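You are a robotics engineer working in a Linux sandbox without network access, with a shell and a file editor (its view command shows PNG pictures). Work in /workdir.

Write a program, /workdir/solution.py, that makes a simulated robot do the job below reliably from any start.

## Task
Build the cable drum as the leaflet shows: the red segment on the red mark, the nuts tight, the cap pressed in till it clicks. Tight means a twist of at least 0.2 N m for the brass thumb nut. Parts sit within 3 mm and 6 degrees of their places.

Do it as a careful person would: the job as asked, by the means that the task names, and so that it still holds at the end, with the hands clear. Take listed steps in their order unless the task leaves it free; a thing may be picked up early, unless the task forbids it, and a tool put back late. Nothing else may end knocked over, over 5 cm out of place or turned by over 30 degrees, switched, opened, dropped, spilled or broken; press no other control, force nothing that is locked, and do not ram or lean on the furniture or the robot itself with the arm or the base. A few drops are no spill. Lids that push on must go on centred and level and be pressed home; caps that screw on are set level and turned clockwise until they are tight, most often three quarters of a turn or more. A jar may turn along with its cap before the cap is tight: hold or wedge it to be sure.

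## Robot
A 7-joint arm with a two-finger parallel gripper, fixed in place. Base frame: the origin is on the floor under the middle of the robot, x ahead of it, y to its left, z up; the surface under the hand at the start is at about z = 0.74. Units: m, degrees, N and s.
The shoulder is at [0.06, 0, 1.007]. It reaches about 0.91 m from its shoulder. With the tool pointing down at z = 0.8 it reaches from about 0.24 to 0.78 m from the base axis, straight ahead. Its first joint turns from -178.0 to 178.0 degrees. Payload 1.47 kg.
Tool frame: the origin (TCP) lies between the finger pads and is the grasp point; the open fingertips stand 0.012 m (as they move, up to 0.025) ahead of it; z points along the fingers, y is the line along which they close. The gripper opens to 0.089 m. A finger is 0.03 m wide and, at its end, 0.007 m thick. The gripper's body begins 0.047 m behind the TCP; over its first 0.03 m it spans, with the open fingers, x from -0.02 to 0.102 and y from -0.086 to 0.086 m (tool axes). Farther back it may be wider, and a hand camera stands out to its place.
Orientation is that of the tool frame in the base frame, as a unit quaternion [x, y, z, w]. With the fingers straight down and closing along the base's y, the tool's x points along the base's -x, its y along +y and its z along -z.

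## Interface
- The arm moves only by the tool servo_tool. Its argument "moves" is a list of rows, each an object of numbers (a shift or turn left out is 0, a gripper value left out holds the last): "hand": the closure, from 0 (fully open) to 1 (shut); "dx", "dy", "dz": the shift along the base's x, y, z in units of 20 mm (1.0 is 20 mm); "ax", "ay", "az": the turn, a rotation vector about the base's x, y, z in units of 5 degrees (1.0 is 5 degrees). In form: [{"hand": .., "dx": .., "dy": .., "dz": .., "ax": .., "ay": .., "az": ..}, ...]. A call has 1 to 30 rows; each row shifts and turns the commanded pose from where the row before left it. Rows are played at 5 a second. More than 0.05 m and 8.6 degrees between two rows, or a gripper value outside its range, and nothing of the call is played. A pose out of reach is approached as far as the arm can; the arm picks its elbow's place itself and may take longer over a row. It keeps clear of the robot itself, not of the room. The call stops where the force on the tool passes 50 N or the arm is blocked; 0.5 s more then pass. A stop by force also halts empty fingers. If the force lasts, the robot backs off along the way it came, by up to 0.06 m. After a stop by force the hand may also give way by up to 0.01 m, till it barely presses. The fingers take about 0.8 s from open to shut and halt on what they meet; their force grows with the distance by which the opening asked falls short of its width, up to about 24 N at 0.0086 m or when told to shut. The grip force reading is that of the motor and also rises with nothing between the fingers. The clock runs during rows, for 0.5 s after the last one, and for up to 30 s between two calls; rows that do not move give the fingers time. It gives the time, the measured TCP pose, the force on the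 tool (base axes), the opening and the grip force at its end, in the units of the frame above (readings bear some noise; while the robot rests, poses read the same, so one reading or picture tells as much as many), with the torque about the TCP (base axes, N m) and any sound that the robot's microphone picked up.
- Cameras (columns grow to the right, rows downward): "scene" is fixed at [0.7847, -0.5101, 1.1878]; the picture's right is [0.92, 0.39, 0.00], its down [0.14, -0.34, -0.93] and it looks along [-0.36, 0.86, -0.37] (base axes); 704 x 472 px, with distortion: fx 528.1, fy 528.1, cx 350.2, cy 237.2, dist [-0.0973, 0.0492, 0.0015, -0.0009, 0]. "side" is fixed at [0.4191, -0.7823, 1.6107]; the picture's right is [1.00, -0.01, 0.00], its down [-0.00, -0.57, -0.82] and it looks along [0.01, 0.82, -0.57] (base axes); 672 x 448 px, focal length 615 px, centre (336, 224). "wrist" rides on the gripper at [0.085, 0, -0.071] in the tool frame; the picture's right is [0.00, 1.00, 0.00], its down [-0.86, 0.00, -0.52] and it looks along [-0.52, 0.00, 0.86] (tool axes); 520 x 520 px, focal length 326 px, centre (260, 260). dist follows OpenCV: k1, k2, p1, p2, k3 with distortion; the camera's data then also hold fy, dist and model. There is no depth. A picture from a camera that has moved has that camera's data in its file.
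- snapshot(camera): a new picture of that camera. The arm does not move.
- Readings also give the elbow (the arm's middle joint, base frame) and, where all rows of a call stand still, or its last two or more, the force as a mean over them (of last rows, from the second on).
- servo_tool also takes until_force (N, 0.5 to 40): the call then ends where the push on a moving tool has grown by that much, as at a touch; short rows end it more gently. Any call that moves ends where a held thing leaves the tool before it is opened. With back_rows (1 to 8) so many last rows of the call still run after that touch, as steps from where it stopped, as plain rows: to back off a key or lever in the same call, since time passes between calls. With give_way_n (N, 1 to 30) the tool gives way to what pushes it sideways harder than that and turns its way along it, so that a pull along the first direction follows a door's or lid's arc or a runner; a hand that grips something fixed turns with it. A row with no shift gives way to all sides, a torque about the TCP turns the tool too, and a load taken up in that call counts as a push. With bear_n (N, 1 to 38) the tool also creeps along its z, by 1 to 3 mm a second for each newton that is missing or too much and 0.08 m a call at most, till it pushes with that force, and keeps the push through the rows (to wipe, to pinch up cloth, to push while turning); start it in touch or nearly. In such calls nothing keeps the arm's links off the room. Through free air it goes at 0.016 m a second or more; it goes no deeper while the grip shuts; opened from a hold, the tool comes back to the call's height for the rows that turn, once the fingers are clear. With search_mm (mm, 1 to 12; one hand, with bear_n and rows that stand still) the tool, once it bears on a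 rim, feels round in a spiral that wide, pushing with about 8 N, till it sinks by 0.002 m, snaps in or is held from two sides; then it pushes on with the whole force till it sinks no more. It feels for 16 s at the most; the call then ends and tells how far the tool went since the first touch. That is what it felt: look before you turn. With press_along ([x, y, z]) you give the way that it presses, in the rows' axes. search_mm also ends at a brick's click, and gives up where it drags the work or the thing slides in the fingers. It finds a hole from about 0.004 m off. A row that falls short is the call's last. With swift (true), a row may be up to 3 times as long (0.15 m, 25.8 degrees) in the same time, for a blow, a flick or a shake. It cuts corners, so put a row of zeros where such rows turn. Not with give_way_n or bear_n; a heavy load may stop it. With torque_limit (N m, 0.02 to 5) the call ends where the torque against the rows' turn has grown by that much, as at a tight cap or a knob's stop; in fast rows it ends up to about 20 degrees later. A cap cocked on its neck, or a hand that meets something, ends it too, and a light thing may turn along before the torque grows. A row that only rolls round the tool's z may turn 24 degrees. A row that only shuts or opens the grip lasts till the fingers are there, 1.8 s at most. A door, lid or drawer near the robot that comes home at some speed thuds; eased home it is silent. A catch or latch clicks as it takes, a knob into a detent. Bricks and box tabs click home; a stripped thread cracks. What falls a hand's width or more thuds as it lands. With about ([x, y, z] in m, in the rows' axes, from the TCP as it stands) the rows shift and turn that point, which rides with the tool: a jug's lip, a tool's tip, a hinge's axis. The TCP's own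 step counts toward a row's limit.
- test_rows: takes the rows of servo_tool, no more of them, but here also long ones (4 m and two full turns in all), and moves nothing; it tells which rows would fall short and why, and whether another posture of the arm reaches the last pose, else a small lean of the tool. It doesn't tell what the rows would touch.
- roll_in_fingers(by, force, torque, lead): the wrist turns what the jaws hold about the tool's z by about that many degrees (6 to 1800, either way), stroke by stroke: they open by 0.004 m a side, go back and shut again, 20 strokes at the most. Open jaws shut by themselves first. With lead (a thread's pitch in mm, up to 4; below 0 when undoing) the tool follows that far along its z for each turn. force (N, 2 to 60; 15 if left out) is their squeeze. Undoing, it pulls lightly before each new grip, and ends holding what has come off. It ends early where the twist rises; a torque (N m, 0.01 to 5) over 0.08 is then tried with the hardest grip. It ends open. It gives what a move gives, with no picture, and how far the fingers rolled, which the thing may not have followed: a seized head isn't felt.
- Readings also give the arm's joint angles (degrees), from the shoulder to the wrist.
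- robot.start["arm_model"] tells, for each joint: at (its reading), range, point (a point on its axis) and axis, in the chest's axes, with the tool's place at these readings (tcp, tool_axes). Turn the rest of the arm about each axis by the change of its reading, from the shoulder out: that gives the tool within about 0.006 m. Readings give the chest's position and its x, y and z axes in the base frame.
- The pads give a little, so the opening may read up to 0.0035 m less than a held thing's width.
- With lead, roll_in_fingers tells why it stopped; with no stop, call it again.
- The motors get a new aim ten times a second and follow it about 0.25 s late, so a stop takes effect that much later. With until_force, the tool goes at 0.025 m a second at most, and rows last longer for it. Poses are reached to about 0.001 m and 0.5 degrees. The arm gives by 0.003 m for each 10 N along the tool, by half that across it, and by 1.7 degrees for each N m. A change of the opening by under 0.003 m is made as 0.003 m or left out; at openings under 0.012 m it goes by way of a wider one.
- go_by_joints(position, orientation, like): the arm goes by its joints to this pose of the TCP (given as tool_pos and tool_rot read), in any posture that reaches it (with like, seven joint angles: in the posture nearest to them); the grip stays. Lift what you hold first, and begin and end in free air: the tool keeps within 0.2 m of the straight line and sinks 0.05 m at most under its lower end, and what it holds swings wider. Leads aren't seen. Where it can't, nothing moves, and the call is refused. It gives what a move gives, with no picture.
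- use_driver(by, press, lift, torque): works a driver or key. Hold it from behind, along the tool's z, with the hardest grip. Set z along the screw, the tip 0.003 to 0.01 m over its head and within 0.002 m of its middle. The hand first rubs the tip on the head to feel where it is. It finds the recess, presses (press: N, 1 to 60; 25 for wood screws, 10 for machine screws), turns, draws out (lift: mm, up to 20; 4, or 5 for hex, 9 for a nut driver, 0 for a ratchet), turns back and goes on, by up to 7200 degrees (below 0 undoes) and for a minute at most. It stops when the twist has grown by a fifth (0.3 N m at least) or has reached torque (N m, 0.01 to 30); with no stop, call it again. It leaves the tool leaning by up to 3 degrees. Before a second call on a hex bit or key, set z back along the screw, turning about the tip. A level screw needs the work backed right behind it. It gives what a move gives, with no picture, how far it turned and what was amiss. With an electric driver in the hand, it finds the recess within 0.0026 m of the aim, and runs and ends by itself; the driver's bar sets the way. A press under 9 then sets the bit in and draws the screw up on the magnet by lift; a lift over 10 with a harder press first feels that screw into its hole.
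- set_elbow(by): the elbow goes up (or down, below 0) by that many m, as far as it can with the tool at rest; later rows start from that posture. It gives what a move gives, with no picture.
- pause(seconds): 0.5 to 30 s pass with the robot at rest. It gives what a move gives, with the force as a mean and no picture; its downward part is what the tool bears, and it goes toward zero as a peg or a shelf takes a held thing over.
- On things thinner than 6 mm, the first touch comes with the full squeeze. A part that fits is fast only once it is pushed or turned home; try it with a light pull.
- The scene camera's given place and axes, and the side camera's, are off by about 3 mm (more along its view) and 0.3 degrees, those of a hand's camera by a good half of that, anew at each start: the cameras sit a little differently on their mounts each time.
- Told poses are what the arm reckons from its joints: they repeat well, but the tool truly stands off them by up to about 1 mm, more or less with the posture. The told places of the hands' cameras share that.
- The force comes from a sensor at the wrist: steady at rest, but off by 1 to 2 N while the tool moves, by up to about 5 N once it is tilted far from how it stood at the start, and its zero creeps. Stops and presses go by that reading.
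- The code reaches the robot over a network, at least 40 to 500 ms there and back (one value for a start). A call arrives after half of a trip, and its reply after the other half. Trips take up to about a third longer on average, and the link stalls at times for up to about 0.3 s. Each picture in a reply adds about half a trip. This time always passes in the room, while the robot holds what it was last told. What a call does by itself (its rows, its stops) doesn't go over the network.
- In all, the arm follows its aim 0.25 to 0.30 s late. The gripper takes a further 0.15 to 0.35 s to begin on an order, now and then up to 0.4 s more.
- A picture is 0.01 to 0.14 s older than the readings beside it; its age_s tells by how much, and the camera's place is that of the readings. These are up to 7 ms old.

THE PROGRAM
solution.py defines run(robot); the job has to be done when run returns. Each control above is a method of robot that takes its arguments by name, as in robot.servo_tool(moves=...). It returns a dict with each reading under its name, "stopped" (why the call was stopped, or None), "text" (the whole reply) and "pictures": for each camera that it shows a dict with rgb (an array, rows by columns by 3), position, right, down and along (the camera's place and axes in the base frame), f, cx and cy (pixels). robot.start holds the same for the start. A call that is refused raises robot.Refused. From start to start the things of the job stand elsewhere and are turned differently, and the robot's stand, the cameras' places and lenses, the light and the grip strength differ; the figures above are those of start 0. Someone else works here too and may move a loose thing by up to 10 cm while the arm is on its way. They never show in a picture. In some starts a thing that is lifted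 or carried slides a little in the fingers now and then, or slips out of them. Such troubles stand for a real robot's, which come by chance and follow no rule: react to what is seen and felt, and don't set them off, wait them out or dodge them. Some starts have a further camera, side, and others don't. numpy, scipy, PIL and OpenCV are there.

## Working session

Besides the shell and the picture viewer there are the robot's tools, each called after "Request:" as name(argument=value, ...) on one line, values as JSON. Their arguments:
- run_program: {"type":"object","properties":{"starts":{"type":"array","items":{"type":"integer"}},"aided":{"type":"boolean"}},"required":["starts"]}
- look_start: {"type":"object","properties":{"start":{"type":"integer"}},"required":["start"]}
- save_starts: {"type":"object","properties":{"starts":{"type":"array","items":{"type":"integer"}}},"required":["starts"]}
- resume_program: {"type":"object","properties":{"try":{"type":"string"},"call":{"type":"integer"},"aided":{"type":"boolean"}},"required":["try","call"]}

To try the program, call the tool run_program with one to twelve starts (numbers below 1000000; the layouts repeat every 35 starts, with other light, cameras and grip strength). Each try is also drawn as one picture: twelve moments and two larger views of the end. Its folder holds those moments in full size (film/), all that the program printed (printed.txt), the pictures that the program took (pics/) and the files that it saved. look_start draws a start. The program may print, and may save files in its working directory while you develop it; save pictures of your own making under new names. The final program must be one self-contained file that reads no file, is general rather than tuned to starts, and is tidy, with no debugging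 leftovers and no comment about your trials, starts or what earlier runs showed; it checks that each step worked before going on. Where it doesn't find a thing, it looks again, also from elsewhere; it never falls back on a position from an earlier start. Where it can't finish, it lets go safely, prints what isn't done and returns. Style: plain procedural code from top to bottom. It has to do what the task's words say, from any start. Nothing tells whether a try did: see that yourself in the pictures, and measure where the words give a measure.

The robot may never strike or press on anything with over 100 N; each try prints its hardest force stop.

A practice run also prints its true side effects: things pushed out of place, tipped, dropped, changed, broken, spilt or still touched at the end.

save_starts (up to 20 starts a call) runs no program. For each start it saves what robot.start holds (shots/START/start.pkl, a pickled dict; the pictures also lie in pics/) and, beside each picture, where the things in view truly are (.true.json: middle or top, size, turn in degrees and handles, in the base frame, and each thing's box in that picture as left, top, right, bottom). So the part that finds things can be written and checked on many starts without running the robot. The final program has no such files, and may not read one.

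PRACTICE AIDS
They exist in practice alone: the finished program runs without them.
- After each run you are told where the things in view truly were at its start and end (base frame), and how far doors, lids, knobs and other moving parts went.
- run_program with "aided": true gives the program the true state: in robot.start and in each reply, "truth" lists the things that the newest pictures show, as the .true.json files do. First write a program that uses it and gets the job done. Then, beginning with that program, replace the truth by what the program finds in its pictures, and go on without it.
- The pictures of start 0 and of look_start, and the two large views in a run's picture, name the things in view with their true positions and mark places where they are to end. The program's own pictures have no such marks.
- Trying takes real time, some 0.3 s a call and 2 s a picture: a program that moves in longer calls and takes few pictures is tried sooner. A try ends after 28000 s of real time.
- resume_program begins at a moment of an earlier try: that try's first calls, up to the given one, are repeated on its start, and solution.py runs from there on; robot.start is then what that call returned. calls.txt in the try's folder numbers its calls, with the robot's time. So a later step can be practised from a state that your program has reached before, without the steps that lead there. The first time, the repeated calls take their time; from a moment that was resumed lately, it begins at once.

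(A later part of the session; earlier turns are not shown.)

```bash
cd /workdir && sed -n 55,85p src/20_kit.py && cat src/40_seeing.py src/45_kit_search.py
```

```text
def round_model(*profile, bore=0.0):
    """A turned part from its profile of (radius, height) in mm, bottom first, with a bore through it."""
    profile = np.array(profile) * MM
    edges = [rim(*point, step=0.0015) for point in profile] + [rim(bore * MM, z, step=0.0006) for z in profile[[0, -1], 1] if bore]
    steps = [(lower[0], upper[0], lower[1], upper[1]) for lower, upper in zip(profile, profile[1:]) if upper[1] > lower[1]]
    walls = [wall(radius, low, high, step=0.0015) for radius, other, low, high in steps if radius == other]
    pieces = [np.vstack([rim(radius, low, step=0.003), rim(other, high, step=0.003)])[:, :3] for radius, other, low, high in steps if radius > 0.005]
    return model([disc(min(radius, other), low, high) for radius, other, low, high in steps], edges, walls, pieces)


MODELS = {
    "red": segment_model((-18, 0, 18)),
    "white": segment_model((-18, 18)),
    "sleeve": round_model((8, -12), (8, 12), bore=4.5),
    "nut": round_model((8, -8), (8, -2), (12.7, -2), (12.7, 8), bore=4),
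    "pin": round_model((3, -33.5), (3, -7.5), (9, -7.5), (9, 7.5)),
    "cap": round_model((11.7, -15), (13.2, -13), (13.2, -5), (16, -5), (16, 3.5), (14.5, 5)),
    "cheek": model(
        [disc(0.1, -0.005, 0), disc(0.0228, 0, 0.015)],
        [rim(0.0997, 0, step=0.004), rim(0.0228, 0.015), rim(0.0167, 0.015)]
        + [rim(radius, 0, ANCHOR) for radius in (0.0037, 0.00935, 0.01295)] + [rim(0.0048, 0, at) for at in STUDS],
        [wall(0.0228, 0, 0.015)]),
}
SEGMENTS, ROUND = ("red", "white"), ("sleeve", "nut", "pin", "cap")
NAMES = {"red": "red rim segment", "white": "white rim segment", "sleeve": "spacer sleeve", "cheek": "top drum cheek",
         "nut": "brass thumb nut", "pin": "anchor pin", "cap": "shaft cap"}
COUNTS = {"red": 1, "white": 5, "sleeve": 3, "cheek": 1, "nut": 3, "pin": 1, "cap": 1}
HUES = {"red": 20, "white": 122, "sleeve": 122, "nut": -88, "pin": -108, "cap": -30, "cheek": 122}




# ---------------------------------------------------------------- pictures

def camera_pose(picture):
    axes = Rotation.from_matrix(np.c_[picture["right"], picture["down"], picture["along"]]).as_matrix()
    return pose(picture["position"], axes)


def stress_colour(levels):
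    """Scales up colour against brightness, so that outlines count for more than shadows and highlights."""
    return 3 * levels - 2 * levels.mean(-1, keepdims=True)


def make_view(job, picture):
    """A picture made ready for measuring: its camera, the hand in it, and maps of its edges and colours."""
    image, centre = picture["rgb"].astype(np.float32), np.array([picture["cx"], picture["cy"]]) - 0.5
    if picture.get("dist") is not None:
        matrix = np.array([[picture["f"], 0, centre[0]], [0, picture.get("fy", picture["f"]), centre[1]], [0, 0, 1]])
        square = matrix.copy()
        square[1, 1] = picture["f"]
        image = cv2.undistort(image, matrix, np.array(picture["dist"], float), None, square)
    levels = stress_colour(np.log(cv2.GaussianBlur(image, (0, 0), 0.9) + 20))
    dx, dy = (cv2.Sobel(levels, cv2.CV_32F, *order, scale=0.125) for order in ((1, 0), (0, 1)))
    power = (dx * dx + dy * dy).mean(2)
    grain = np.dstack([(dx * dx - dy * dy).mean(2), 2 * (dx * dy).mean(2)]) / (power + 0.04 ** 2)[..., None]
    smooth = cv2.GaussianBlur(image, (0, 0), 1)
    tool = tool_pose(job)
    return {"image": image, "grain": grain, "glare": np.clip((smooth.max(2) - 235) / 15, 0, 1), "tints": {},
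            "chroma": np.log(smooth[..., ::2] + 4) - np.log(smooth[..., 1:2] + 4), "focal": picture["f"], "centre": centre,
            "told": camera_pose(picture), "camera": camera_pose(picture) @ job["mount"],
            "tool": tool, "hand": placed(finger_solids(job["reading"]["opening"]) + HAND_BODY[:1], tool)}


def take_view(job):
    reply = job["robot"].snapshot(camera="wrist")
    view = make_view(job, reply["pictures"]["wrist"])
    keep_view(job, reply, view)  #D
    return view


def project(view, points):
    local = (points - view["camera"][:3, 3]) @ view["camera"][:3, :3]
    return local[..., :2] / np.maximum(local[..., 2:], 1e-3) * view["focal"] + view["centre"]


def sample(image, pixels):
    """Values of an image at a two-dimensional array of pixels; zero outside it."""
    return cv2.remap(image, pixels.astype(np.float32), None, cv2.INTER_LINEAR)


def in_sight(view, points, blockers):
    """Which points lie in the picture with neither the hand nor any of the solids before them."""
    pixels, eye = project(view, points), view["camera"][:3, 3]
    inside = (pixels > 4).all(1) & (pixels < np.array(view["image"].shape[1::-1]) - 5).all(1)
    inside[inside] = ~hidden(points[inside], eye, view["hand"], 0.0012) & ~hidden(points[inside], eye, blockers, -0.001)
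    return inside


def silhouettes(view, point_sets):
    """A mask of the picture that covers the convex hull of each set of points."""
    mask = np.zeros(view["image"].shape[:2], np.uint8)
    for points in point_sets:
        cv2.fillConvexPoly(mask, cv2.convexHull(np.clip(project(view, points), -2000, 2000).astype(np.int32)), 1)
    return mask


def tint(job, view, kind):
    """How much each pixel has the colour of a kind of part, judged against the colour of the wood."""
    hue = HUES[kind]
    if hue not in view["tints"]:
        red, blue = np.moveaxis(view["chroma"] - job["wood"], -1, 0)
        off = (np.degrees(np.arctan2(blue, red)) - hue + 180) % 360 - 180
        match = np.clip(np.hypot(red, blue) / 0.1 - 0.6, 0, 1) * np.exp(-(off / 32) ** 4)
        if hue == HUES["white"]:
            discs = silhouettes(view, [skin(solid, 0.02) for solid in obstacles(job) if solid[0] == "disc" and solid[1][0] > 0.099])
            match *= np.where(discs, np.clip(view["image"].mean(2) / job["wood level"] * 2.5 - 1.9, 0, 1), 1)
        view["tints"][hue] = np.maximum(match, 0.7 * view["glare"]).astype(np.float32)
    return view["tints"][hue]


def measure_wood(job, views):
    """Takes the colour and the brightness of the board as the standard for this light."""
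    spots, values = apply(job["kit"], np.mgrid[-0.37:0.37:0.005, -0.16:0.1:0.005, 0:1].reshape(3, -1).T), []
    for view in views:
        columns, rows = project(view, spots[in_sight(view, spots, obstacles(job))]).astype(int).T
        values.append(np.c_[view["chroma"][rows, columns], view["image"][rows, columns].mean(1)])
    *job["wood"], job["wood level"] = np.median(np.vstack(values), 0)


def edge_agreement(view, grain, points, tangents):
    """How well the picture shows edges that run along the tangents at the points."""
    pixels = project(view, points)
    x, y = np.moveaxis(project(view, points + tangents * 1e-4) - pixels, -1, 0)
    found = sample(grain, pixels)
    return (found[..., 0] * (y * y - x * x) - found[..., 1] * 2 * x * y) / (x * x + y * y + 1e-9)


# ---------------------------------------------------------------- fitting models to pictures

def seen_edges(view, shape, frame, blockers):
    points, tangents = outline(shape, frame, view["camera"][:3, 3])
    points, tangents = apply(frame, points), tangents @ frame[:3, :3].T
    keep = in_sight(view, points, blockers)
    return points[keep], tangents[keep]


def match_edges(view, shape, frame, blockers, reach):
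    """For each edge sample in sight: its miss in pixels, a weight, the point, and the miss's gradient in space."""
    points, tangents = seen_edges(view, shape, frame, blockers)
    if not len(points):
        return np.zeros(0), np.zeros(0), points, points
    pixels = project(view, points)
    along = project(view, points + tangents * 1e-4) - pixels
    along /= norm(along, axis=1, keepdims=True) + 1e-12
    normals, steps = along[:, ::-1] * [1, -1], np.arange(-reach - 1.5, reach + 1.6, 0.5)
    profile = sum(sample(view["image"], (pixels + side * along)[:, None] + steps[:, None] * normals[:, None]) for side in (-1, 0, 1)) / 3
    slope = profile[:, 4:] + profile[:, 3:-1] - profile[:, 1:-3] - profile[:, :-4]
    slope = np.sqrt((stress_colour(slope / (profile.mean(1, keepdims=True) + 30)) ** 2).mean(2))
    middle, steps, rows = slope[:, 1:-1], steps[3:-3], np.arange(len(points))
    peaks = middle * ((middle >= slope[:, :-2]) & (middle > slope[:, 2:]))
    best = (np.minimum(peaks, 0.5 + 0.1 * peaks) * np.exp(-0.5 * (steps / reach) ** 2)).argmax(1)
    before, top, after = (slope[rows, best + k] for k in range(3))
    misses = steps[best] + np.clip(0.25 * (before - after) / np.minimum(before - 2 * top + after, -1e-6), -0.5, 0.5)
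    gradients = np.stack([((project(view, points + axis * 1e-5) - pixels) * normals).sum(1) for axis in (X, Y, Z)], 1) / 1e-5
    return misses, np.clip(peaks[rows, best] / 0.3 - 0.15, 0, 1), points, gradients


def robust_step(misses, weights, rates, stiffness, pull, reach):
    """The step that best explains the misses, held by springs toward a given step."""
    step = np.zeros(rates.shape[1])
    for scale in (reach, reach / 2, reach / 3, reach / 4):
        trust = weights / (1 + ((misses - rates @ step) / scale) ** 2)
        step = np.linalg.solve(rates.T @ (rates * trust[:, None]) + stiffness, rates.T @ (trust * misses) + stiffness @ pull)
    return step


def fit(views, shape, frame, blockers, reaches, slack, axes=np.eye(3)):
    """Moves a model's pose onto the edges in the views; slack is how far it may be off along and about the axes."""
    guess, springs = frame, np.kron(np.eye(2), axes) * 2 / slack
    for reach in reaches:
        misses, weights, points, gradients = map(np.concatenate, zip(*(match_edges(view, shape, frame, blockers, reach) for view in views)))
        rates = np.c_[gradients, np.cross(points - frame[:3, 3], gradients)]
        frame = nudged(frame, robust_step(misses, weights, rates, springs @ springs.T, difference(guess, frame), reach))
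    return frame


def edge_quality(views, shape, frame, blockers):
    """The share of a model's edges in sight that the views confirm."""
    total, count = 0, 20
    for view in views:
        points, tangents = seen_edges(view, shape, frame, blockers)
        if len(points):
            total, count = total + edge_agreement(view, view["grain"], points[:, None], tangents[:, None]).sum(), count + len(points)
    return total / count


def calibrate(job, views):
    """Finds the hub's pose and the way the wrist camera sits on its mount from views of the hub."""
    stiffness = np.diag(4 / np.square([0.02, 0.02, 0.01, 2e-5, 2e-5, 0.1] + [0.004] * 3 + [0.01] * 3 + [0.0001] * 3 * len(views)))
    offsets = np.zeros((len(views), 3))
    for reach in (12, 9, 7, 5, 4, 3, 2, 2):
        blocks = []
        for index, view in enumerate(views):
            view["camera"] = camera = shifted(view["told"] @ job["mount"], offsets[index])
            misses, weights, points, gradients = match_edges(view, HUB, job["kit"], [], reach)
            blocks.append(np.c_[misses, weights, gradients, np.cross(points - job["kit"][:3, 3], gradients), -gradients @ camera[:3, :3],
                                np.cross(gradients, points - camera[:3, 3]) @ camera[:3, :3], np.kron(np.eye(len(views))[index], -gradients)])
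        table, pull = np.vstack(blocks), np.r_[np.zeros(6), difference(np.eye(4), job["mount"]), -offsets.ravel()]
        step = robust_step(table[:, 0], table[:, 1], table[:, 2:], stiffness, pull, reach)
        job["kit"], job["mount"] = nudged(job["kit"], step[:6]), job["mount"] @ nudged(np.eye(4), step[6:12])
        offsets += step[12:].reshape(-1, 3)
    quality = edge_quality(views, HUB, job["kit"], [])
    for view in views:
        view["camera"] = view["told"] @ job["mount"]
    return quality


# ---------------------------------------------------------------- looking

LOOKING = [tool_rotation(heading, tilt) for heading in range(0, 360, 15) for tilt in (-10, 0, 12, 25, 38, 50, 60)]


def viewpoint(job, target, away, wish, heading=None, without=None):
    """A free pose whose camera sees the target from a distance, as nearly as can be from the wished direction."""
    sight = job["camera_on_tool"][:3, :3] @ unit((0, -0.1, 1))
    tools = []
    for rotation, extra in itertools.product(LOOKING, (1, 1.25)):
        tools.append(pose(target - rotation @ (sight * away * extra + job["camera_on_tool"][:3, 3]), rotation))
    tools, now = np.array(tools), tool_pose(job)
    heading = now[:3, 0] if heading is None else heading
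    cost = np.array([angle_between(-tool[:3, :3] @ sight, wish) / 12 + angle_between(tool[:3, 0], heading) / 90 for tool in tools])
    cost += np.tile([0, 1], len(LOOKING)) + strain(*solve_arm(job, tools)[:2])
    spheres, solids = moving_spheres(job) + [0, 0, 0, 0.008], obstacles(job)
    blockers = obstacles(job, without)
    for index in np.argsort(cost)[:80]:
        eye = (tools[index] @ job["camera_on_tool"])[:3, 3]
        if np.isfinite(cost[index] + rate_poses(job, tools[[index]], spheres, solids)[0]):
            if without is None or not hidden(target[None], eye, blockers, 0)[0]:
                return tools[index]
    return None


def look(job, target, away, wish=Z, heading=None, without=None):
    """Goes to look at a point; gives a list of the one view, or an empty list if it cannot be had."""
    goal = viewpoint(job, target, away, wish, heading, without)
    return [take_view(job)] if goal is not None and travel(job, goal) else []


# ---------------------------------------------------------------- finding the dark discs

TABLE_HEIGHT = 0.74
BOARD_CORNERS = [(-0.38, -0.165, 0), (0.38, -0.165, 0), (0.38, 0.105, 0), (-0.38, 0.105, 0), (-0.38, -0.165, 0)]
LAYOUT = model([disc(0.1, 0, HUB_TOP), disc(0.1, 0, 0.013, CHEEK_REST[:2, 3])],
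               [rim(0.1, HUB_TOP, step=0.008), rim(0.1, 0.013, CHEEK_REST[:2, 3], step=0.008), line(*BOARD_CORNERS, step=0.015)])


def coarse_maps(view, blur):
    """A view with its blurred edge grain and a map of what is dark grey."""
    brightness = view["image"].mean(2) / view["image"].mean()
    return view, cv2.GaussianBlur(view["grain"], (0, 0), blur) * blur, np.exp(-brightness ** 4 - (view["chroma"] ** 2).sum(2) / 0.05)


def disc_scores(maps, places, rotation, edges, faces):
    """For each place, how well the views show the edges, and dark grey at the points of the faces."""
    scores = np.zeros(len(places))
    for (view, grain, dark), first in itertools.product(maps, range(0, len(places), 20000)):
        some = places[first:first + 20000, None]
        scores[first:first + 20000] += (edge_agreement(view, grain, some + edges[:, :3] @ rotation.T, edges[:, 3:] @ rotation.T).mean(1)
                                        + 0.5 * sample(dark, project(view, some + faces @ rotation.T)).mean(1))
    return scores


def guess_kit(views):
    """The pose at which the board with its two dark discs best suits the views."""
    maps, face = [coarse_maps(view, 2) for view in views], rim(0.07, HUB_TOP, step=0.03)[:, :3]
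    grid = np.mgrid[0:0.9:0.008, -0.8:0.8:0.008, 0:1][..., 0].transpose(1, 2, 0) + Z * (TABLE_HEIGHT - TABLE_TOP)
    scores = disc_scores(maps, grid.reshape(-1, 3), np.eye(3), rim(0.1, HUB_TOP, step=0.015), face).reshape(grid.shape[:2])
    peaks = scores == ndimage.maximum_filter(scores, 9)
    places = grid[peaks][np.argsort(-scores[peaks])[:8]]
    places = (places[:, None] + np.mgrid[-1:2, -1:2, 0:1].reshape(3, -1).T * 0.006).reshape(-1, 3)
    faces = np.vstack([face, face + CHEEK_REST[:3, 3] - Z * HUB_TOP])
    table = np.array([disc_scores(maps, places, about(Z, yaw), LAYOUT["edges"], faces) for yaw in range(0, 360, 2)])
    yaw, place = np.unravel_index(table.argmax(), table.shape)
    return fit(views, LAYOUT, pose(places[place], about(Z, 2 * yaw)), [], (6, 4, 3), (0.01, 0.01, 0.001, 1e-4, 1e-4, 0.1))


def find_leaflet(job, views):
    """Where along the back of the board the leaflet stands."""
    middle, edges = job["kit"] @ LEAFLET_PLACE, LEAFLET["edges"]
    frames = np.array([middle @ pose(shift) for shift in np.mgrid[-0.12:0.12:0.003, -0.005:0.016:0.005, 0:1].reshape(3, -1).T])
    points, tangents = frames[:, None, :3, 3] + edges[:, :3] @ middle[:3, :3].T, edges[:, 3:] @ middle[:3, :3].T
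    scores = sum(edge_agreement(view, coarse_maps(view, 1.5)[1], points, tangents).mean(1) for view in views)
    return fit(views, LEAFLET, frames[scores.argmax()], [], (4, 3, 2), (0.003, 0.002, 0.0001, 1e-4, 1e-4, 0.01))


def fit_cheek(job, views, guess, blockers):
    """Fits the cheek from a rough pose, turned to where its red ring shows; gives (quality, pose)."""
    frame = fit(views, MODELS["cheek"], guess, blockers, (14, 10, 7, 5, 3), (0.01, 0.01, 0.005, 0.1, 0.1, 0.001))
    spins = np.array([frame @ pose(rotation=about(Z, spin)) for spin in range(0, 360, 2)])
    rings = np.array([apply(spin, rim(0.011, 0, ANCHOR)[:, :3]) for spin in spins])
    redness = sum(sample(tint(job, view, "red") * (1 - view["glare"]), project(view, rings)).mean(1) for view in views)
    frame = fit(views, MODELS["cheek"], spins[redness.argmax()], blockers, (6, 4, 3, 2, 2), (0.003, 0.003, 0.003, 0.1, 0.1, 0.1))
    return edge_quality(views, MODELS["cheek"], frame, blockers), frame


def search_cheek(job, views, guess, blockers):
    """Looks for the cheek at a guessed pose, and then all around it, level or leaning; gives (quality, pose)."""
    fits = [fit_cheek(job, views, guess, blockers)]
    if fits[0][0] < 0.65:
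        places = np.mgrid[-0.128:0.13:0.008, -0.128:0.13:0.008, 0:0.1:0.01].reshape(3, -1).T + [*guess[:2, 3], job["kit"][2, 3]]
        places = places[distance(placed([disc(0.1, -0.02, RIM_TOP)], job["kit"])[0], places) > 0]
        edges, face = np.vstack([rim(0.1, 0, step=0.02), rim(0.0228, 0.015, step=0.012)]), rim(0.07, 0, step=0.04)[:, :3]
        maps, trials = [coarse_maps(view, 3) for view in views], []
        for rotation in leanings(((0, 1), (8, 6), (16, 12), (24, 16), (33, 20))):
            scores = disc_scores(maps, places, rotation, edges, face)
            trials += [(scores[index], pose(places[index], rotation)) for index in np.argsort(-scores)[:2]]
        fits += [fit_cheek(job, views, frame, blockers) for _, frame in sorted(trials, key=lambda trial: -trial[0])[:12]]
    return max(fits, key=lambda entry: entry[0])
```

```bash
cd /workdir && cat src/50_finding.py
```

```text
# ---------------------------------------------------------------- finding parts

GOOD_FIT, FAIR_FIT, POOR_FIT = 0.55, 0.35, 0.2
AT_REST, LEANING = (0.004, 0.004, 0.0003, 0.003, 0.003, 0.3), (0.003, 0.003, 0.001, 0.15, 0.15, 0.3)
LEAST_LEAN = {"sleeve": 35, "nut": 14, "pin": 14, "cap": 14}
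CELL = 0.003
CELLS = np.mgrid[-0.6:0.6:CELL, -0.215:0.29:CELL, 0:1][..., 0].transpose(1, 2, 0)
SQUARE = np.mgrid[-1:1:19j, -1:1:19j, 0:1].reshape(3, -1).T


def template(view, kind, frame, blockers=None):
    """What a part at a pose should show, as a patch of edge grain and colour, with the pixel of its corner."""
    shape = MODELS[kind]
    points, tangents = outline(shape, frame, view["camera"][:3, 3])
    points, tangents = apply(frame, points), tangents @ frame[:3, :3].T
    pixels = np.clip(project(view, points), -200, 700)
    seen = np.ones(len(points), bool) if blockers is None else in_sight(view, points, blockers)
    corner = np.floor(pixels.min(0)).astype(int) - 8
    patch = np.zeros((*np.ceil(pixels.max(0) - corner).astype(int)[::-1] + 9, 3), np.float32)
    x, y = (project(view, points + tangents * 1e-4) - pixels)[seen].T
    grain = np.c_[y * y - x * x, -2 * x * y] / (x * x + y * y + 1e-9)[:, None] / max(seen.sum(), 0.7 * len(seen))
    columns, rows = np.round(pixels[seen] - corner).astype(int).T
    np.add.at(patch[..., :2], (rows, columns), 0.5 * grain)
    body = np.zeros(patch.shape[:2], np.uint8)
    for piece in shape["pieces"]:
        corners = np.clip(project(view, apply(frame, piece)), -200, 700) - corner
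        cv2.fillConvexPoly(body, cv2.convexHull(np.round(corners * 8).astype(np.int32)), 1, shift=3)
    around = cv2.dilate(body, np.ones((7, 7), np.uint8)) - body
    patch[..., 2] = 0.5 * (body / (body.sum() + 1) - around / (around.sum() + 1))
    return patch, corner


def evidence(job, view, kind, blur=0.6):
    """The maps of a view that templates are laid on; for a loose sleeve, with the other pale things blanked out."""
    maps = np.dstack([cv2.GaussianBlur(view["grain"], (0, 0), blur) * (0.7 + 0.4 * blur), tint(job, view, kind)]).astype(np.float32)
    if kind == "sleeve" and not job["held"]:
        pale = [apply(job["kit"], skin(LABEL, 1)), apply(job["leaflet"], LEAFLET["edges"][:, :3])]
        pale += [apply(part["pose"], piece) for part in job["parts"] if part["kind"] in SEGMENTS and not part["built"]
                 for piece in MODELS["white"]["pieces"]]
        maps[cv2.dilate(silhouettes(view, pale), np.ones((3, 3), np.uint8)) > 0] = 0
    return maps


def window(image, corner, size):
    """A part of an image, filled up with zeros beyond its borders."""
    return cv2.warpAffine(image, np.c_[np.eye(2), -corner], (int(size[1]), int(size[0])), flags=cv2.INTER_NEAREST)


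def qualities(job, views, kind, frames, blockers):
    """How well the views bear out a part at each pose, by its edges and its colour, from 0 to about 1."""
    result = np.zeros(len(frames))
    for view in views:
        image = evidence(job, view, kind)
        for index, frame in enumerate(frames):
            patch, corner = template(view, kind, frame, blockers)
            result[index] += (window(image, corner, patch.shape) * patch).sum() / len(views)
    return result


def rank_poses(job, views, kind, trials):
    """From trials of one rotation and many close places each, the best pose of each, the best first."""
    maps = [evidence(job, view, kind, min(0.0009 * view["focal"] / norm(trials[0][1][0] - view["camera"][:3, 3]), 2.5)) for view in views]
    ranked = []
    for rotation, places in trials:
        middle, scores = places[len(places) // 2], 0
        for view, image in zip(views, maps):
            patch, corner = template(view, kind, pose(middle, rotation))
            shifts = project(view, places) - project(view, middle)
            margin = int(min(abs(shifts).max(), 100)) + 1
            response = cv2.matchTemplate(window(image, corner - margin, np.add(patch.shape, 2 * margin)), patch, cv2.TM_CCORR)
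            scores += sample(response, shifts[:, None] + margin)[:, 0]
        ranked.append((scores.max(), pose(places[scores.argmax()], rotation)))
    return [frame for _, frame in sorted(ranked, key=lambda entry: -entry[0])]


def ground_height(job, points):
    """The height of the table, the board, the pin's block or the disc that lies under each point."""
    discs = [solid for solid in obstacles(job) if solid[0] == "disc" and solid[1][0] > 0.039 and solid[2] < 0.02]
    heights = np.full(points.shape[:-1], job["kit"][2, 3] + TABLE_TOP)
    for shape, size, height, frame in placed([BOARD, PIN_BLOCK], job["kit"]) + discs:
        x, y = np.moveaxis((points[..., :2] - frame[:2, 3]) @ frame[:2, :2], -1, 0)
        inside = (flat_distance(shape, size, x, y) < -0.0015) & ((size != PIN_BLOCK[1]) | (np.hypot(x, y) > 0.005))
        heights = np.where(inside, np.maximum(heights, frame[2, 3] + height), heights)
    return heights


def resting_trials(job, kind, near, rotations, lift):
    """For each rotation, the places around a point where the part would lie on the ground, or that much above it."""
    floor = ground_height(job, np.mgrid[-0.1:0.1:201j, -0.1:0.1:201j, 0:1][..., 0].T + near).astype(np.float32)
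    trials = []
    for rotation in rotations:
        hull, places = MODELS[kind]["edges"][::3, :3] @ rotation.T, SQUARE * 0.012 + near
        places[:, 2] = lift + (sample(floor, ((places - near)[:, None, :2] + hull[:, :2] + 0.1) / 0.001) - hull[:, 2]).max(1)
        trials.append((rotation, places))
    return trials


def attitudes(kind, bearing):
    """The ways a part may lie; for a segment, those whose length runs near a bearing."""
    if kind in SEGMENTS:
        tilts = [np.eye(3), *(about(X, angle) for angle in (-90, -25, 25, 90)), about(Y, -14), about(Y, 14)]
        return [about(Z, bearing + half + step) @ tilt for half in (0, 180) for step in range(-18, 19, 6) for tilt in tilts]
    rings = ((0, 1), (25, 8), (52, 18), (70, 20), (90, 24), (110, 20), (130, 14), (155, 8), (180, 1))
    return leanings(rings[:5] if kind == "sleeve" else rings)


def search_part(job, views, kind, guess, blockers, lifts=(0,)):
    """Tries a part in many ways around a guessed pose and fits the best; gives (quality, pose)."""
    shape, best = MODELS[kind], (0, guess)
    wobbles = [np.eye(3)] + [about(polar(1, bearing), 9) for bearing in range(0, 360, 60)]
    for lift in lifts:
        ranked = rank_poses(job, views, kind, resting_trials(job, kind, guess[:3, 3], attitudes(kind, bearing_of(guess)), lift))
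        level = [frame for frame in ranked if abs(frame[2, 2]) > 0.999][:2] + [frame for frame in ranked if abs(frame[2, 2]) < 0.001][:2]
        fits = [fit(views, shape, frame, blockers, (5, 3, 2, 2), LEANING if lift else AT_REST) for frame in level]
        finer = [wobble @ frame[:3, :3] for frame in ranked[:6] for wobble in wobbles]
        for frame in rank_poses(job, views, kind, resting_trials(job, kind, ranked[0][:3, 3], finer, lift))[:5] + [guess]:
            frame = fit(views, shape, frame, blockers, (6, 4, 3, 2, 2), LEANING)
            if lift or abs(frame[2, 2]) < np.cos(np.radians(LEAST_LEAN.get(kind, 0))):
                fits.append(frame)
        scores = qualities(job, views, kind, fits, blockers) - 0.03 * (np.arange(len(fits)) >= len(level)) - 0.05 * (lift > 0)
        if scores.max() > best[0]:
            best = (scores.max(), fits[scores.argmax()])
        if best[0] > GOOD_FIT:
            break
    return best


def overlaps(job, kind, frame, without=None):
    """Whether a part at this pose would share its room with the leaflet, the hub or another part."""
    solids = [solid for solid in obstacles(job, without) if solid[0] != "box" and solid[1][0] > 0.007]
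    inner = apply(frame, np.array([piece.mean(0) for piece in MODELS[kind]["pieces"]]))
    across, back, _ = apply(inverse(job["leaflet"]), inner).T
    return ((abs(across) < 0.21) & (back > 0.005)).any() or any(distance(solid, inner).min() < 0.002 for solid in solids)


def colour_map(job, views, kind):
    """For each cell of the table, how much the views agree that something of a part's colour stands on it."""
    cells = apply(job["kit"], CELLS).reshape(-1, 3)
    cells[:, 2] = ground_height(job, cells)
    table, solids, grey, result = placed([TABLE], job["kit"])[0], obstacles(job), HUES[kind] == HUES["white"], 0
    alike = placed([LABEL], job["kit"]) + placed(LEAFLET["solids"], job["leaflet"])
    alike += [solid for solid in solids if grey and solid[0] != "box" and 0.007 < solid[1][0] < 0.099]
    for height in (0.008, 0.016, 0.024, 0.038):
        total, count = np.zeros(len(cells)), np.full(len(cells), 0.3)
        for view in views:
            eye, points = view["camera"][:3, 3], cells + Z * height
            behind = points + (points - eye) * (height / (eye[2] - points[:, 2:]))
            seen = in_sight(view, points, solids)
            seen[seen] = ~hidden(behind[seen], eye, alike, 0.002)
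            if grey:
                seen[seen] = distance(table, behind[seen] * [1, 1, 0] + Z * table[3][2, 3]) < 0
            total[seen] += ndimage.map_coordinates(tint(job, view, kind), project(view, points[seen]).T[::-1], order=1)
            count[seen] += 1
        result = np.maximum(result, total / count)
    return result.reshape(CELLS.shape[:2]).astype(np.float32)


def likeliest_spot(kind, colours):
    """How well a colour map shows a part's footprint at best, with that cell and bearing."""
    x, y = np.mgrid[-18:19, -18:19] * CELL
    best = (0, None, None)
    for bearing in range(0, 180, 15) if kind in SEGMENTS else (0,):
        along, across = (x * vector[0] + y * vector[1] for vector in (polar(1, bearing), polar(1, bearing + 90)))
        footprint = (abs(along) < 0.041) & (abs(across) < 0.014) if kind in SEGMENTS else np.hypot(x, y) < MODELS[kind]["solids"][-1][1][0]
        response = cv2.filter2D(colours, -1, (footprint / footprint.sum()).astype(np.float32))
        if response.max() > best[0]:
            best = (response.max(), CELLS[np.unravel_index(response.argmax(), response.shape)], bearing)
    return best


def views_of(views, point, blockers):
    """The few views that show a point best."""
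    around = point + 0.008 * np.array([X, -X, Y, -Y])
    showing = [view for view in views if in_sight(view, around, blockers).mean() > 0.7]
    return sorted(showing, key=lambda view: norm(point - view["camera"][:3, 3]))[:3]


def candidates(job, views, kind, lifts):
    """Fits of a missing part at the likeliest spots of the table, as (quality, kind, pose)."""
    colours, found, blockers = colour_map(job, views, kind), [], obstacles(job)
    for _ in range(missing(job, kind) + 7):
        strength, cell, bearing = likeliest_spot(kind, colours)
        if strength < 0.12 or sum(entry[0] > GOOD_FIT for entry in found) >= missing(job, kind):
            break
        colours[norm(CELLS - cell, axis=2) < 0.016] = 0
        guess = job["kit"] @ pose(cell, about(Z, bearing))
        guess[2, 3] = ground_height(job, guess[:3, 3]) + 0.02
        showing = views_of(views, guess[:3, 3] + Z * 0.012, blockers)
        if not showing:
            continue
        score, frame = search_part(job, showing, kind, guess, blockers, lifts)
        score -= 0.1 * sum(kind == other and norm(frame[:3, 3] - place) < 0.02 for other, place in job["decoys"])
        log("   seed", kind, round(strength, 2), mm(cell), [v.get("n") for v in showing], round(score, 2))  #D
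        if score > POOR_FIT and not overlaps(job, kind, frame) and all(norm((frame - entry[2])[:3, 3]) > 0.012 for entry in found):
            found.append((score, kind, frame))
            for solid in placed(MODELS[kind]["solids"], frame):
                colours[distance(solid, apply(job["kit"], CELLS) * [1, 1, 0] + Z * frame[2, 3]) < 0.006] = 0
    return found


def missing(job, kind):
    return COUNTS[kind] - sum(part["kind"] == kind for part in job["parts"])


def find_parts(job, views, least, lifts=(0,)):
    """Adds what the views show of the missing parts to the known ones, the best fits first."""
    for kinds in (SEGMENTS, ("cap",), ("nut", "pin"), ("sleeve",)):
        found = [entry for kind in kinds if missing(job, kind) for entry in candidates(job, views, kind, lifts)]
        for score, kind, frame in sorted(found, key=lambda entry: -entry[0]):
            if score > least and missing(job, kind) and not overlaps(job, kind, frame):
                job["parts"].append({"kind": kind, "pose": frame, "built": False, "tries": 0})
                log("  found", kind, round(score, 2), where(job, frame), off(kind, frame))  #D


def forget(job, part):
    job["parts"] = [other for other in job["parts"] if other is not part]


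def doubt(job, part):
    """Takes a find for mistaken, so that the next search prefers another spot."""
    job["decoys"].append((part["kind"], part["pose"][:3, 3]))
    forget(job, part)


def forget_moved(job, views):
    """Drops the loose parts that the views should show and do not."""
    for part in job["parts"]:
        kind, frame, blockers = part["kind"], part["pose"], obstacles(job, part)
        body = apply(frame, np.vstack(MODELS[kind]["pieces"]) * 0.7 + Z * 0.001) if kind != "cheek" else None
        if part["built"] or body is None:
            continue
        showing = [view for view in views if norm((view["camera"] - frame)[:3, 3]) < 0.33 and in_sight(view, body, blockers).mean() > 0.8]
        if showing:
            score = qualities(job, showing, kind, [frame, fit(showing, MODELS[kind], frame, blockers, (3, 2), AT_REST)], blockers).max()
            if score < (0.12 if kind == "sleeve" else 0.3):
                log("  gone", kind, round(score, 2), where(job, frame), [v["n"] for v in showing])  #D
                forget(job, part)


NEAR_SPOTS = [(-0.2, 0.03), (-0.36, 0.07), (-0.42, -0.07), (-0.3, -0.08), (-0.38, -0.2), (-0.25, -0.2), (-0.12, -0.2),
              (0.01, -0.2), (0.14, -0.2), (0.27, -0.19), (0.4, -0.17)]
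FAR_SPOTS = [(0.5, -0.1), (0.45, 0.08), (0.3, 0.03), (0.13, 0.04), (0.05, -0.05), (-0.05, 0.03), (-0.13, -0.06), (-0.3, 0.17),
             (-0.47, 0.15), (-0.5, 0), (-0.48, -0.17)]


def survey(job, spots, height):
    """Views from above of spots of the bench, each round from another side."""
    set_hand(job, OPEN)
    wish = Z + polar(0.35, 140 * job["rounds"]) * (job["rounds"] > 0)
    return [view for spot in spots for view in look(job, apply(job["kit"], (*spot, 0)), height, wish, job["kit"][:3, 1])]


def all_missing(job):
    return sum(missing(job, kind) for kind in COUNTS)


def take_stock(job):
    """Looks over the bench, and farther and closer as long as parts are missing."""
    views = []
    for spots, height, least, lifts in ((NEAR_SPOTS, 0.25, 0.42, (0,)), (FAR_SPOTS, 0.26, POOR_FIT, (0, 0.012, 0.024))):
        views += survey(job, spots, height)
        forget_moved(job, views)
        find_parts(job, views, least, lifts)
        if not all_missing(job):
            break
    job["unfound"], job["rounds"] = all_missing(job), job["rounds"] + 1


def keep_track(job, views):
    """Checks the known parts against new views, and searches for those that have been moved or have fallen."""
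    forget_moved(job, views)
    if all_missing(job) > job["unfound"]:
        find_parts(job, views, 0.5, (0, 0.012))
    if all_missing(job) > job["unfound"]:
        take_stock(job)
```

```bash
cd /workdir && cat src/60_grasps.py src/70_handling.py
```

```text
# ---------------------------------------------------------------- planning grasps

SEGMENT_SKIN = skin(MODELS["white"]["solids"][0], 0.003)


def symmetries(kind):
    """The turns that leave a part as it is."""
    spins = [about(Z, angle) for angle in range(0, 360, 15)] if kind in ROUND else [np.eye(3)]
    flips = [np.eye(3), about(Y, 180)] if kind in (*SEGMENTS, "sleeve") else [np.eye(3)]
    return np.array([pose(rotation=spin @ flip) for flip in flips for spin in spins])


def squared_up(kind, frame):
    """The same pose of a round part, spun so that its x axis is level."""
    axis = frame[:3, 2]
    if kind not in ROUND or abs(axis[2]) > 0.999:
        return frame
    level = unit(np.cross(Z, axis))
    return pose(frame[:3, 3], np.c_[level, np.cross(axis, level), axis])


def make_hold(frame, width, tilt, aside, depth, cost):
    """Fingers that close along a frame's y on its origin, which lies aside of their middle and behind their tips."""
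    tool = frame @ pose(rotation=tool_rotation(0, tilt)) @ pose((-aside, 0, depth - fingertip(width)))
    return {"tool": tool, "width": width, "tilt": tilt, "cost": cost, "tip": np.eye(4), "gaps": (0.016, 0.008)}


def skewed(hold, frame, axis, degrees):
    """The hold for fingers that come askew and wide open, so that closing them turns a segment about an axis of a frame."""
    rise = frame[:3, 2] * 0.012 * norm(np.cross(axis, Z)) * abs(np.sin(np.radians(degrees)))
    tip = shifted(frame @ pose(rotation=about(axis, degrees)) @ inverse(frame), rise)
    x, y, z = apply(inverse(tip @ hold["tool"]), SEGMENT_SKIN).T
    gap = round(2 * abs(y[(abs(x) < 0.016) & (z < 0.026)]).max(initial=0.012) - hold["width"], 3)
    return dict(hold, tip=tip, gaps=(gap + 0.012, gap + 0.007), cost=hold["cost"] + 3 + abs(degrees) / 5)


def round_holds(width, low, high, tilts):
    """Holds across a cylinder, rated by how much of its length the pads touch."""
    holds, heights = [], np.arange(low, high, 0.0005)
    for tilt in tilts:
        for aside, depth in itertools.product((0,) if tilt % 180 == 0 else (-0.01, -0.005, 0, 0.005, 0.01), np.arange(-0.008, 0.0081, 0.002)):
            hold = make_hold(pose((0, 0, (low + high) / 2)), width, tilt, aside, depth, 0)
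            x, _, z = apply(inverse(hold["tool"]), heights[:, None] * Z).T
            touch = ((abs(x) < 0.015) & (z < fingertip(width))).sum() * 0.0005
            if touch >= 0.0055:
                holds.append(dict(hold, cost=max(min(0.016, high - low) - touch, 0) * 120 + abs(aside) * 30 + abs(depth - 0.004) * 20))
    return holds


def end_holds(length, middle):
    """Holds of a round part by its two end faces."""
    frame = pose((0, 0, middle), np.c_[Y, Z, X])
    return [make_hold(frame, length, 0, aside, depth, 1.5 - depth * 100 + abs(aside) * 60)
            for aside in (0, -0.005, 0.005, -0.01, 0.01) for depth in (-0.002, 0.002, 0.005)]


def shank_holds():
    """Holds of the pin by the end of its shank, with its head clear of the fingers."""
    head = spheres_on(MODELS["pin"]["solids"][-1:], 0.003, 0)[:, :3]
    return [dict(hold, cost=hold["cost"] + 2) for hold in round_holds(0.006, -0.0335, -0.0215, range(-170, 180, 20))
            if min(distance(solid, head).min() for solid in placed(finger_solids(0.006), hold["tool"])) > 0.002]


def segment_holds():
    """Holds across the rim of a segment, and across its flat faces for one that lies on its side."""
    holds, skews = [], (-32, -25, -18, -10, 10, 18, 25, 32)
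    for angle, side, tilt in itertools.product((0, -7, 7, -14, 14), (0, 180), (0, -7, 7, -15, 15, -25, 25, 38)):
        frame = pose((0, -RIM_RADIUS, 0), about(Z, angle)) @ pose((0, RIM_RADIUS - 0.0008, 0), about(Z, side))
        upper_half = (-0.0023 - 0.015 * abs(np.sin(np.radians(tilt)))) / np.cos(np.radians(tilt))
        for depth in (0.005, 0, -0.004, upper_half):
            hold = make_hold(frame, 0.0236, tilt, 0, depth, abs(angle) / 16 + abs(tilt) / 30 + (0.005 - depth) * 100 + 2 * (depth < -0.005))
            holds += [hold] + [skewed(hold, frame, X, skew) for skew in skews if angle == 0 and depth >= 0]
            holds += [skewed(hold, frame, Z, skew) for skew in skews if abs(angle) != 7 and abs(tilt) > 20 and depth in (0, upper_half)]
    for over, tilt, depth in itertools.product((-90, 90), (0, -15, 15, -30, 30, 45), (0.004, 0, -0.003)):
        frame = pose((0, -0.001, 0), about(X, over))
        hold = make_hold(frame, 0.024, tilt, 0, depth, 1 + abs(tilt) / 40 + (0.004 - depth) * 80)
        holds += [hold] + [skewed(hold, frame, axis, skew) for skew in skews for axis in (X, Z)]
    return holds


HOLDS = {
    "red": segment_holds(),
    "white": segment_holds(),
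    "sleeve": round_holds(0.016, -0.012, 0.012, range(-90, 91, 10)) + end_holds(0.024, 0),
    "nut": round_holds(0.0254, -0.002, 0.008, range(-180, 180, 10)) + end_holds(0.016, 0),
    "pin": round_holds(0.018, -0.0075, 0.0075, range(-180, 180, 10)) + shank_holds() + end_holds(0.041, -0.013),
    "cap": round_holds(0.032, -0.005, 0.005, range(-180, 180, 10)) + end_holds(0.02, -0.005),
    "cheek": [make_hold(pose((0, 0, 0.0075), about(Z, spin)), 0.0456, tilt, 0, 0.0055 - 0.015 * abs(np.sin(np.radians(tilt))), abs(tilt) / 12)
              for spin in range(0, 360, 15) for tilt in (0, -8, 8, -15, 15)],
}
RELEASE_GAP = 0.007


def hand_corners(opening):
    """A few outermost points of the hand, for a first quick test of room."""
    corners = np.vstack([skin(solid, 1) for solid in finger_solids(opening)[:4] + finger_solids(opening)[-2:] + HAND_BODY])
    return np.c_[corners, np.full(len(corners), 0.0005)]


def rough_costs(job, tools, width, solids):
    """A first cost of many tool poses: the arm's strain and the lean of the hand, infinite where it cannot be."""
    cost = np.where(tools[:, 2, 2] < -0.3, 1 + tools[:, 2, 2] + 2 * tools[:, 2, 1] ** 2, np.inf)
    usable = np.flatnonzero(np.isfinite(cost))
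    for first in range(0, len(usable), 2000):
        batch = usable[first:first + 2000]
        batch = batch[clearance(tools[batch], hand_corners(width + RELEASE_GAP), np.zeros((len(batch), 0, 3)), solids) >= 0]
        free = cost[batch]
        cost[usable[first:first + 2000]] = np.inf
        if len(batch):
            cost[batch] = free + strain(*solve_arm(job, tools[batch])[:2])
    return cost


def approach_pose(tool):
    return tool @ pose((0, 0, -0.04))


def hand_cost(job, tool, width, gap, solids):
    """The cost of coming to a pose with open fingers, closing them there, and going up with a load, or the reverse."""
    way = [tool, tool @ pose((0, 0, -0.015)), approach_pose(tool)]
    opened = rate_poses(job, way, hand_spheres(width + gap), solids).max()
    if np.isinf(opened):
        return opened
    return max(opened, rate_poses(job, [tool, shifted(tool, Z * 0.015), shifted(tool, Z * 0.035)], hand_spheres(width), solids).max())


def best_of(job, tools, costs, width, gaps, solids):
    """Of tool poses with rough costs, the cheapest that passes the full test, as (cost, index, gap)."""
    best = (np.inf, None, None)
    for index in np.argsort(costs)[:6]:
        for rank, gap in enumerate(gaps):
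            if costs[index] + 0.5 * rank < best[0]:
                best = min(best, (costs[index] + 0.5 * rank + hand_cost(job, tools[index], width, gap, solids), index, gap), key=lambda entry: entry[0])
    return best


def plan_move(job, part, goals, holds):
    """The best way to take a part and bring it to one of the goals, given as (pose, cost); None if there is none."""
    kind, solids = part["kind"], obstacles(job, part)
    sources, (targets, target_costs) = squared_up(kind, part["pose"]) @ symmetries(kind), map(np.array, zip(*goals))
    options, plans = [], []
    for width in {hold["width"] for hold in holds}:
        group = [hold for hold in holds if hold["width"] == width]
        tools = np.array([sources @ hold["tip"] @ hold["tool"] for hold in group])
        options += zip(group, tools, rough_costs(job, tools.reshape(-1, 4, 4), width, solids).reshape(len(group), -1))
    for hold, tools, costs in sorted(options, key=lambda option: option[0]["cost"] + option[2].min()):
        if hold["cost"] + costs.min() >= min([plan["cost"] - 0.3 for plan in plans], default=np.inf):
            break
        place_costs = target_costs + rough_costs(job, targets @ hold["tool"], hold["width"], solids)
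        if hold["cost"] + costs.min() + place_costs.min() >= min([plan["cost"] - 0.3 for plan in plans], default=np.inf):
            continue
        pick_cost, source, gap = best_of(job, tools, costs, hold["width"], hold["gaps"], solids)
        if np.isfinite(pick_cost):
            place_cost, target, _ = best_of(job, targets @ hold["tool"], place_costs, hold["width"], (RELEASE_GAP,), solids)
            if np.isfinite(place_cost):
                plans.append({"cost": hold["cost"] + pick_cost + place_cost, "hold": hold, "gap": gap,
                              "source": sources[source], "target": targets[target]})
    return min(plans, key=lambda plan: plan["cost"], default=None)


def plan_placing(job, goals):
    """The best of the goals for the part as it sits in the hand, as the part's pose; None if there is none."""
    solids, width = obstacles(job), round(job["reading"]["opening"], 3)
    targets, costs = map(np.array, zip(*goals))
    tools = targets @ inverse(job["grip"])
    costs = costs + rough_costs(job, tools, width, solids)
    costs += [angle_between(tool[:3, 0], tool_pose(job)[:3, 0]) / 400 for tool in tools]
    cost, index, _ = best_of(job, tools, costs, width, (RELEASE_GAP,), solids)
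    return targets[index] if np.isfinite(cost) else None


def free_spots(job, part, room):
    """A few places on the board or the table with room around them and within easy reach."""
    cells = CELLS[::4, ::4].reshape(-1, 3)
    points = apply(job["kit"], cells)
    board, table = (flat_distance("box", solid[1], *(cells - solid[3][:3, 3])[:, :2].T) for solid in (BOARD, TABLE))
    points[:, 2] = job["kit"][2, 3] + np.where(board < 0, 0, TABLE_TOP)
    space = np.min([distance(solid, points + Z * 0.012) for solid in obstacles(job, part) if solid[1] not in (BOARD[1], TABLE[1])], 0)
    reach = norm((points - job["arm"]["shoulder"])[:, :2], axis=1)
    cost = abs(reach - 0.48) * 6 + np.maximum(room + 0.04 - space, 0) * 30 + norm(points - part["pose"][:3, 3], axis=1)
    cost[(space < room) | (abs(board) < room * 0.7) | (table > -room - 0.015)] = np.inf
    spots = []
    while len(spots) < 4 and np.isfinite(cost.min()):
        spots.append((points[cost.argmin()], cost.min() * 0.3))
        cost[norm(points - spots[-1][0], axis=1) < 0.07] = np.inf
    return spots


# For each kind, the tilts at which it may be let go, as (tilt it settles at, tilts), the most useful attitude first.
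RESTS = {"red": [(0, (0,)), (0, (30, 40))], "white": [(0, (0,)), (0, (30, 40))], "cheek": [(0, (0,))],
         "sleeve": [(0, (0, 15)), (90, (90, 70))], "nut": [(0, (0, 12, 24)), (90, (90, 102, 55))],
         "cap": [(0, (0, 12, 24)), (90, (80, 100))], "pin": [(90, (90, 75, 105, 60, 120))]}


def resting_goals(job, part, settled, tilts):
    """Goals that set a part down at free spots, or let it go just over them; a lying part points away from the robot."""
    kind, goals = part["kind"], []
    if kind == "cheek":
        return [(job["kit"] @ CHEEK_REST @ pose(rotation=about(Z, yaw)), 0) for yaw in range(0, 360, 30)]
    for spot, cost in free_spots(job, part, 0.055 if kind in SEGMENTS else 0.035):
        inward = (job["arm"]["shoulder"] - spot) * [1, 1, 0]
        for yaw, tilt in itertools.product(range(0, 360, 20), {side * tilt for tilt in tilts for side in (-1, 1)}):
            rotation = about(Z, yaw) @ about(X if kind in SEGMENTS else Y, tilt)
            awkward = abs(abs(tilt) - settled) / 20 + (angle_between(rotation[:, 2] * [1, 1, 0], inward) / 90 if settled else 0)
            lowest = (MODELS[kind]["edges"][:, :3] @ rotation[2]).min()
            goals += [(pose(spot + Z * (gap - lowest), rotation), cost + awkward + gap * 250) for gap in (0, 0.003, 0.007)]
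    return goals


# ---------------------------------------------------------------- taking and setting down

def look_around(job, target, away, without=None):
    """Two views of a point: from above, and from the side."""
    outward = unit((target - job["arm"]["shoulder"]) * [1, 1, 0])
    set_hand(job, OPEN)
    return (look(job, target, away, Z, outward, without)
            + look(job, target, away, unit(Z + 0.7 * np.cross(outward, Z)), about(Z, -50) @ outward, without))


def inspect(job, part):
    """Looks closely at a loose part and what lies around it; tells whether it is there, with its pose renewed."""
    kind, blockers = part["kind"], obstacles(job, part)
    views = look_around(job, part["pose"][:3, 3], {"cheek": 0.29, "red": 0.19, "white": 0.19}.get(kind, 0.15), part)
    if not views:
        return False
    if kind == "cheek":
        score, frame = search_cheek(job, views, part["pose"], blockers)
    else:
        score, frame = search_part(job, views, kind, part["pose"], blockers, (0, 0.012, 0.024))
    log(" inspect", kind, [v["n"] for v in views], round(score, 2), where(job, frame), "moved", mm(frame[:3, 3] - part["pose"][:3, 3]), off(kind, frame))  #D
    there = score > GOOD_FIT if kind == "cheek" else score > FAIR_FIT and not overlaps(job, kind, frame, part)
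    if there or kind == "cheek":
        part["pose"], part["sure"] = frame, kind == "cheek" or score > GOOD_FIT
    else:
        doubt(job, part)
    keep_track(job, views)
    return there and any(other is part for other in job["parts"])


def take(job, part, plan):
    """Grips a part as planned, after a last look at it, and lifts it; tells whether it is in the hand."""
    kind, hold, blockers = part["kind"], plan["hold"], obstacles(job, part)
    set_hand(job, hold["width"] + plan["gap"])
    if not travel(job, approach_pose(plan["source"] @ hold["tip"] @ hold["tool"])):
        return False
    view = take_view(job)
    frame = fit([view], MODELS[kind], plan["source"], blockers, (5, 3, 2), (0.001, 0.001, 0.0001, 0.002, 0.002, 0.01))
    score = edge_quality([view], MODELS[kind], frame, blockers)
    log(" last look", view["n"], round(score, 2), mm(difference(frame, plan["source"])), off(kind, plan["source"]))  #D
    if score < (0.25 if kind in ROUND else 0.4):
        if not part["sure"]:
            doubt(job, part)
        return False
    frame = frame @ hold["tip"]
    goal = frame @ hold["tool"]
    arrived = glide(job, goal @ pose((0, 0, -0.004)), 0.004, 0, until_force=6) and glide(job, goal, 0.002, 1, until_force=6)
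    if not arrived and norm(difference(goal, tool_pose(job))[:3]) > 0.003:
        log(" blocked", mm(difference(goal, tool_pose(job))))  #D
        glide(job, approach_pose(goal))
        return False
    set_hand(job, 0)
    log(" gripped", job["reading"]["opening"], mm(difference(goal, tool_pose(job))), job["reading"]["wrist_force"])  #D
    job["held"], job["grip"] = part, inverse(tool_pose(job)) @ frame
    job["grip"][1, 3] = inverse(hold["tool"])[1, 3]
    if not -0.003 < job["reading"]["opening"] - hold["width"] < hold["gaps"][1] - 0.005:
        let_go(job, max(job["reading"]["opening"], hold["width"]))
        return False
    glide(job, shifted(tool_pose(job), Z * (0.035 if frame[2, 3] > job["kit"][2, 3] + 0.003 else 0.02)), 0.012)
    return not has_dropped(job)


def let_go(job, width):
    """Opens the fingers a little and draws them back."""
    job["held"]["pose"], job["held"] = tool_pose(job) @ job["grip"], None
    set_hand(job, width + RELEASE_GAP)
    glide(job, approach_pose(tool_pose(job)), 0.008)


def recover_dropped(job):
    """Searches for the part that has left the fingers, first where it fell."""
    log(" DROPPED", where(job, tool_pose(job)))  #D
    part, job["held"] = job["held"], None
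    spot = np.r_[(tool_pose(job) @ job["grip"])[:2, 3], job["kit"][2, 3] + 0.02]
    part["pose"] = pose(spot)
    if part["kind"] != "cheek":
        forget(job, part)
    glide(job, raised(job, tool_pose(job), 0.18))
    if part["kind"] == "cheek":
        inspect(job, part)
    else:
        keep_track(job, look_around(job, spot, 0.26))


def measure_grip(job, view, slid=False):
    """Renews where the part sits between the fingers, where it may have slid; tells whether that was found."""
    kind, blockers, tool = job["held"]["kind"], obstacles(job), view["tool"]
    shape, expected, axes = MODELS[kind], view["tool"] @ job["grip"], view["tool"][:3, :3]
    frame = fit([view], shape, expected, blockers, (5, 3, 2, 2), (0.001, 0.001, 0.0002, 0.005, 0.01, 0.005), axes)
    score = edge_quality([view], shape, frame, blockers)
    log("  grip", view["n"], round(score, 2), mm(difference(inverse(tool) @ frame, job["grip"])), off(kind, expected, axes))  #D
    slid = slid or norm((frame - expected)[:3, 3]) > 0.0015
    if slid or score < 0.6:
        best, places = 0 if slid else score + 0.05, expected[:3, 3] + SQUARE[:, [0, 2, 1]] @ axes.T * 0.01
        ranked = rank_poses(job, [view], kind, [(about(axes[:, 1], angle) @ expected[:3, :3], places) for angle in range(-28, 29, 4)])
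        straight = rank_poses(job, [view], kind, [(expected[:3, :3], places)])
        for other in [expected] + straight + ranked[:4]:
            other = fit([view], shape, other, blockers, (8, 5, 3, 2, 2, 2), (0.004, 0.001, 0.004, 0.01, 0.02, 0.02), axes)
            slide, other_score = difference(other, expected), edge_quality([view], shape, other, blockers)
            merit = other_score - 10 * norm(slide[:3]) - 0.35 * norm(slide[3:])
            if merit > best:
                best, score, frame, slid = merit, other_score, other, True
        if slid: log("  slid", view["n"], round(score, 2), mm(difference(inverse(tool) @ frame, job["grip"])), off(kind, frame, axes))  #D
    if score > 0.25:
        job["grip"] = inverse(tool) @ frame
    return score > 0.25


def tool_for(job, target):
    """The tool pose that puts the held part at a pose, leaving a round part's spin as it falls."""
    if job["held"]["kind"] in ROUND:
        held = tool_pose(job) @ job["grip"]
        target = pose(target[:3, 3], swing(held[:3, 2], target[:3, 2]) @ held[:3, :3])
    return target @ inverse(job["grip"])


def carry(job, goals, level=0.0, exact=False):
    """Brings the held part over the best of the goals, at least to a level, and measures its grip; gives that goal and the view."""
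    for _ in range(3):
        target = plan_placing(job, goals)
        if target is None or not travel(job, shifted(target, Z * max(level - target[2, 3], 0.015)) @ inverse(job["grip"])) or has_dropped(job):
            log("  carry failed", target is None)  #D
            break
        view, before = take_view(job), job["grip"]
        if not measure_grip(job, view) and exact:
            break
        change = difference(job["grip"], before)
        if norm(change[:3]) < 0.003 and norm(change[3:]) < 0.06:
            return target, view
    return None, None


def set_down(job, goals):
    """Carries the held part to one of the places of rest and leaves it there; tells whether it got there."""
    target, _ = carry(job, goals)
    if target is None:
        return False
    glide(job, tool_for(job, target), 0.003, 1, until_force=5)
    if not has_dropped(job):
        let_go(job, job["reading"]["opening"])
    return not job["held"]


def move_aside(job, part):
    """Brings a part that cannot be built in as it lies to a free spot, upright or a step nearer to that."""
    for rest in RESTS[part["kind"]]:
        goals = resting_goals(job, part, *rest)
        plan = plan_move(job, part, goals, HOLDS[part["kind"]])
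        log(" aside plan", plan and (round(float(plan["cost"]), 2), show_hold(plan["hold"]), where(job, plan["target"])))  #D
        if plan:
            return take(job, part, plan) and set_down(job, goals)
    return False


def empty_hand(job):
    """Leaves the hand empty after a step that went wrong, with every part's place known."""
    for rest in RESTS[job["held"]["kind"]] if job["held"] else []:
        if job["held"] and not has_dropped(job):
            set_down(job, resting_goals(job, job["held"], *rest))
    if job["held"] and not has_dropped(job):
        glide(job, shifted(tool_pose(job), -Z * 0.25), 0.004, until_force=5)
    if has_dropped(job):
        recover_dropped(job)
    elif job["held"]:
        let_go(job, job["reading"]["opening"])
```

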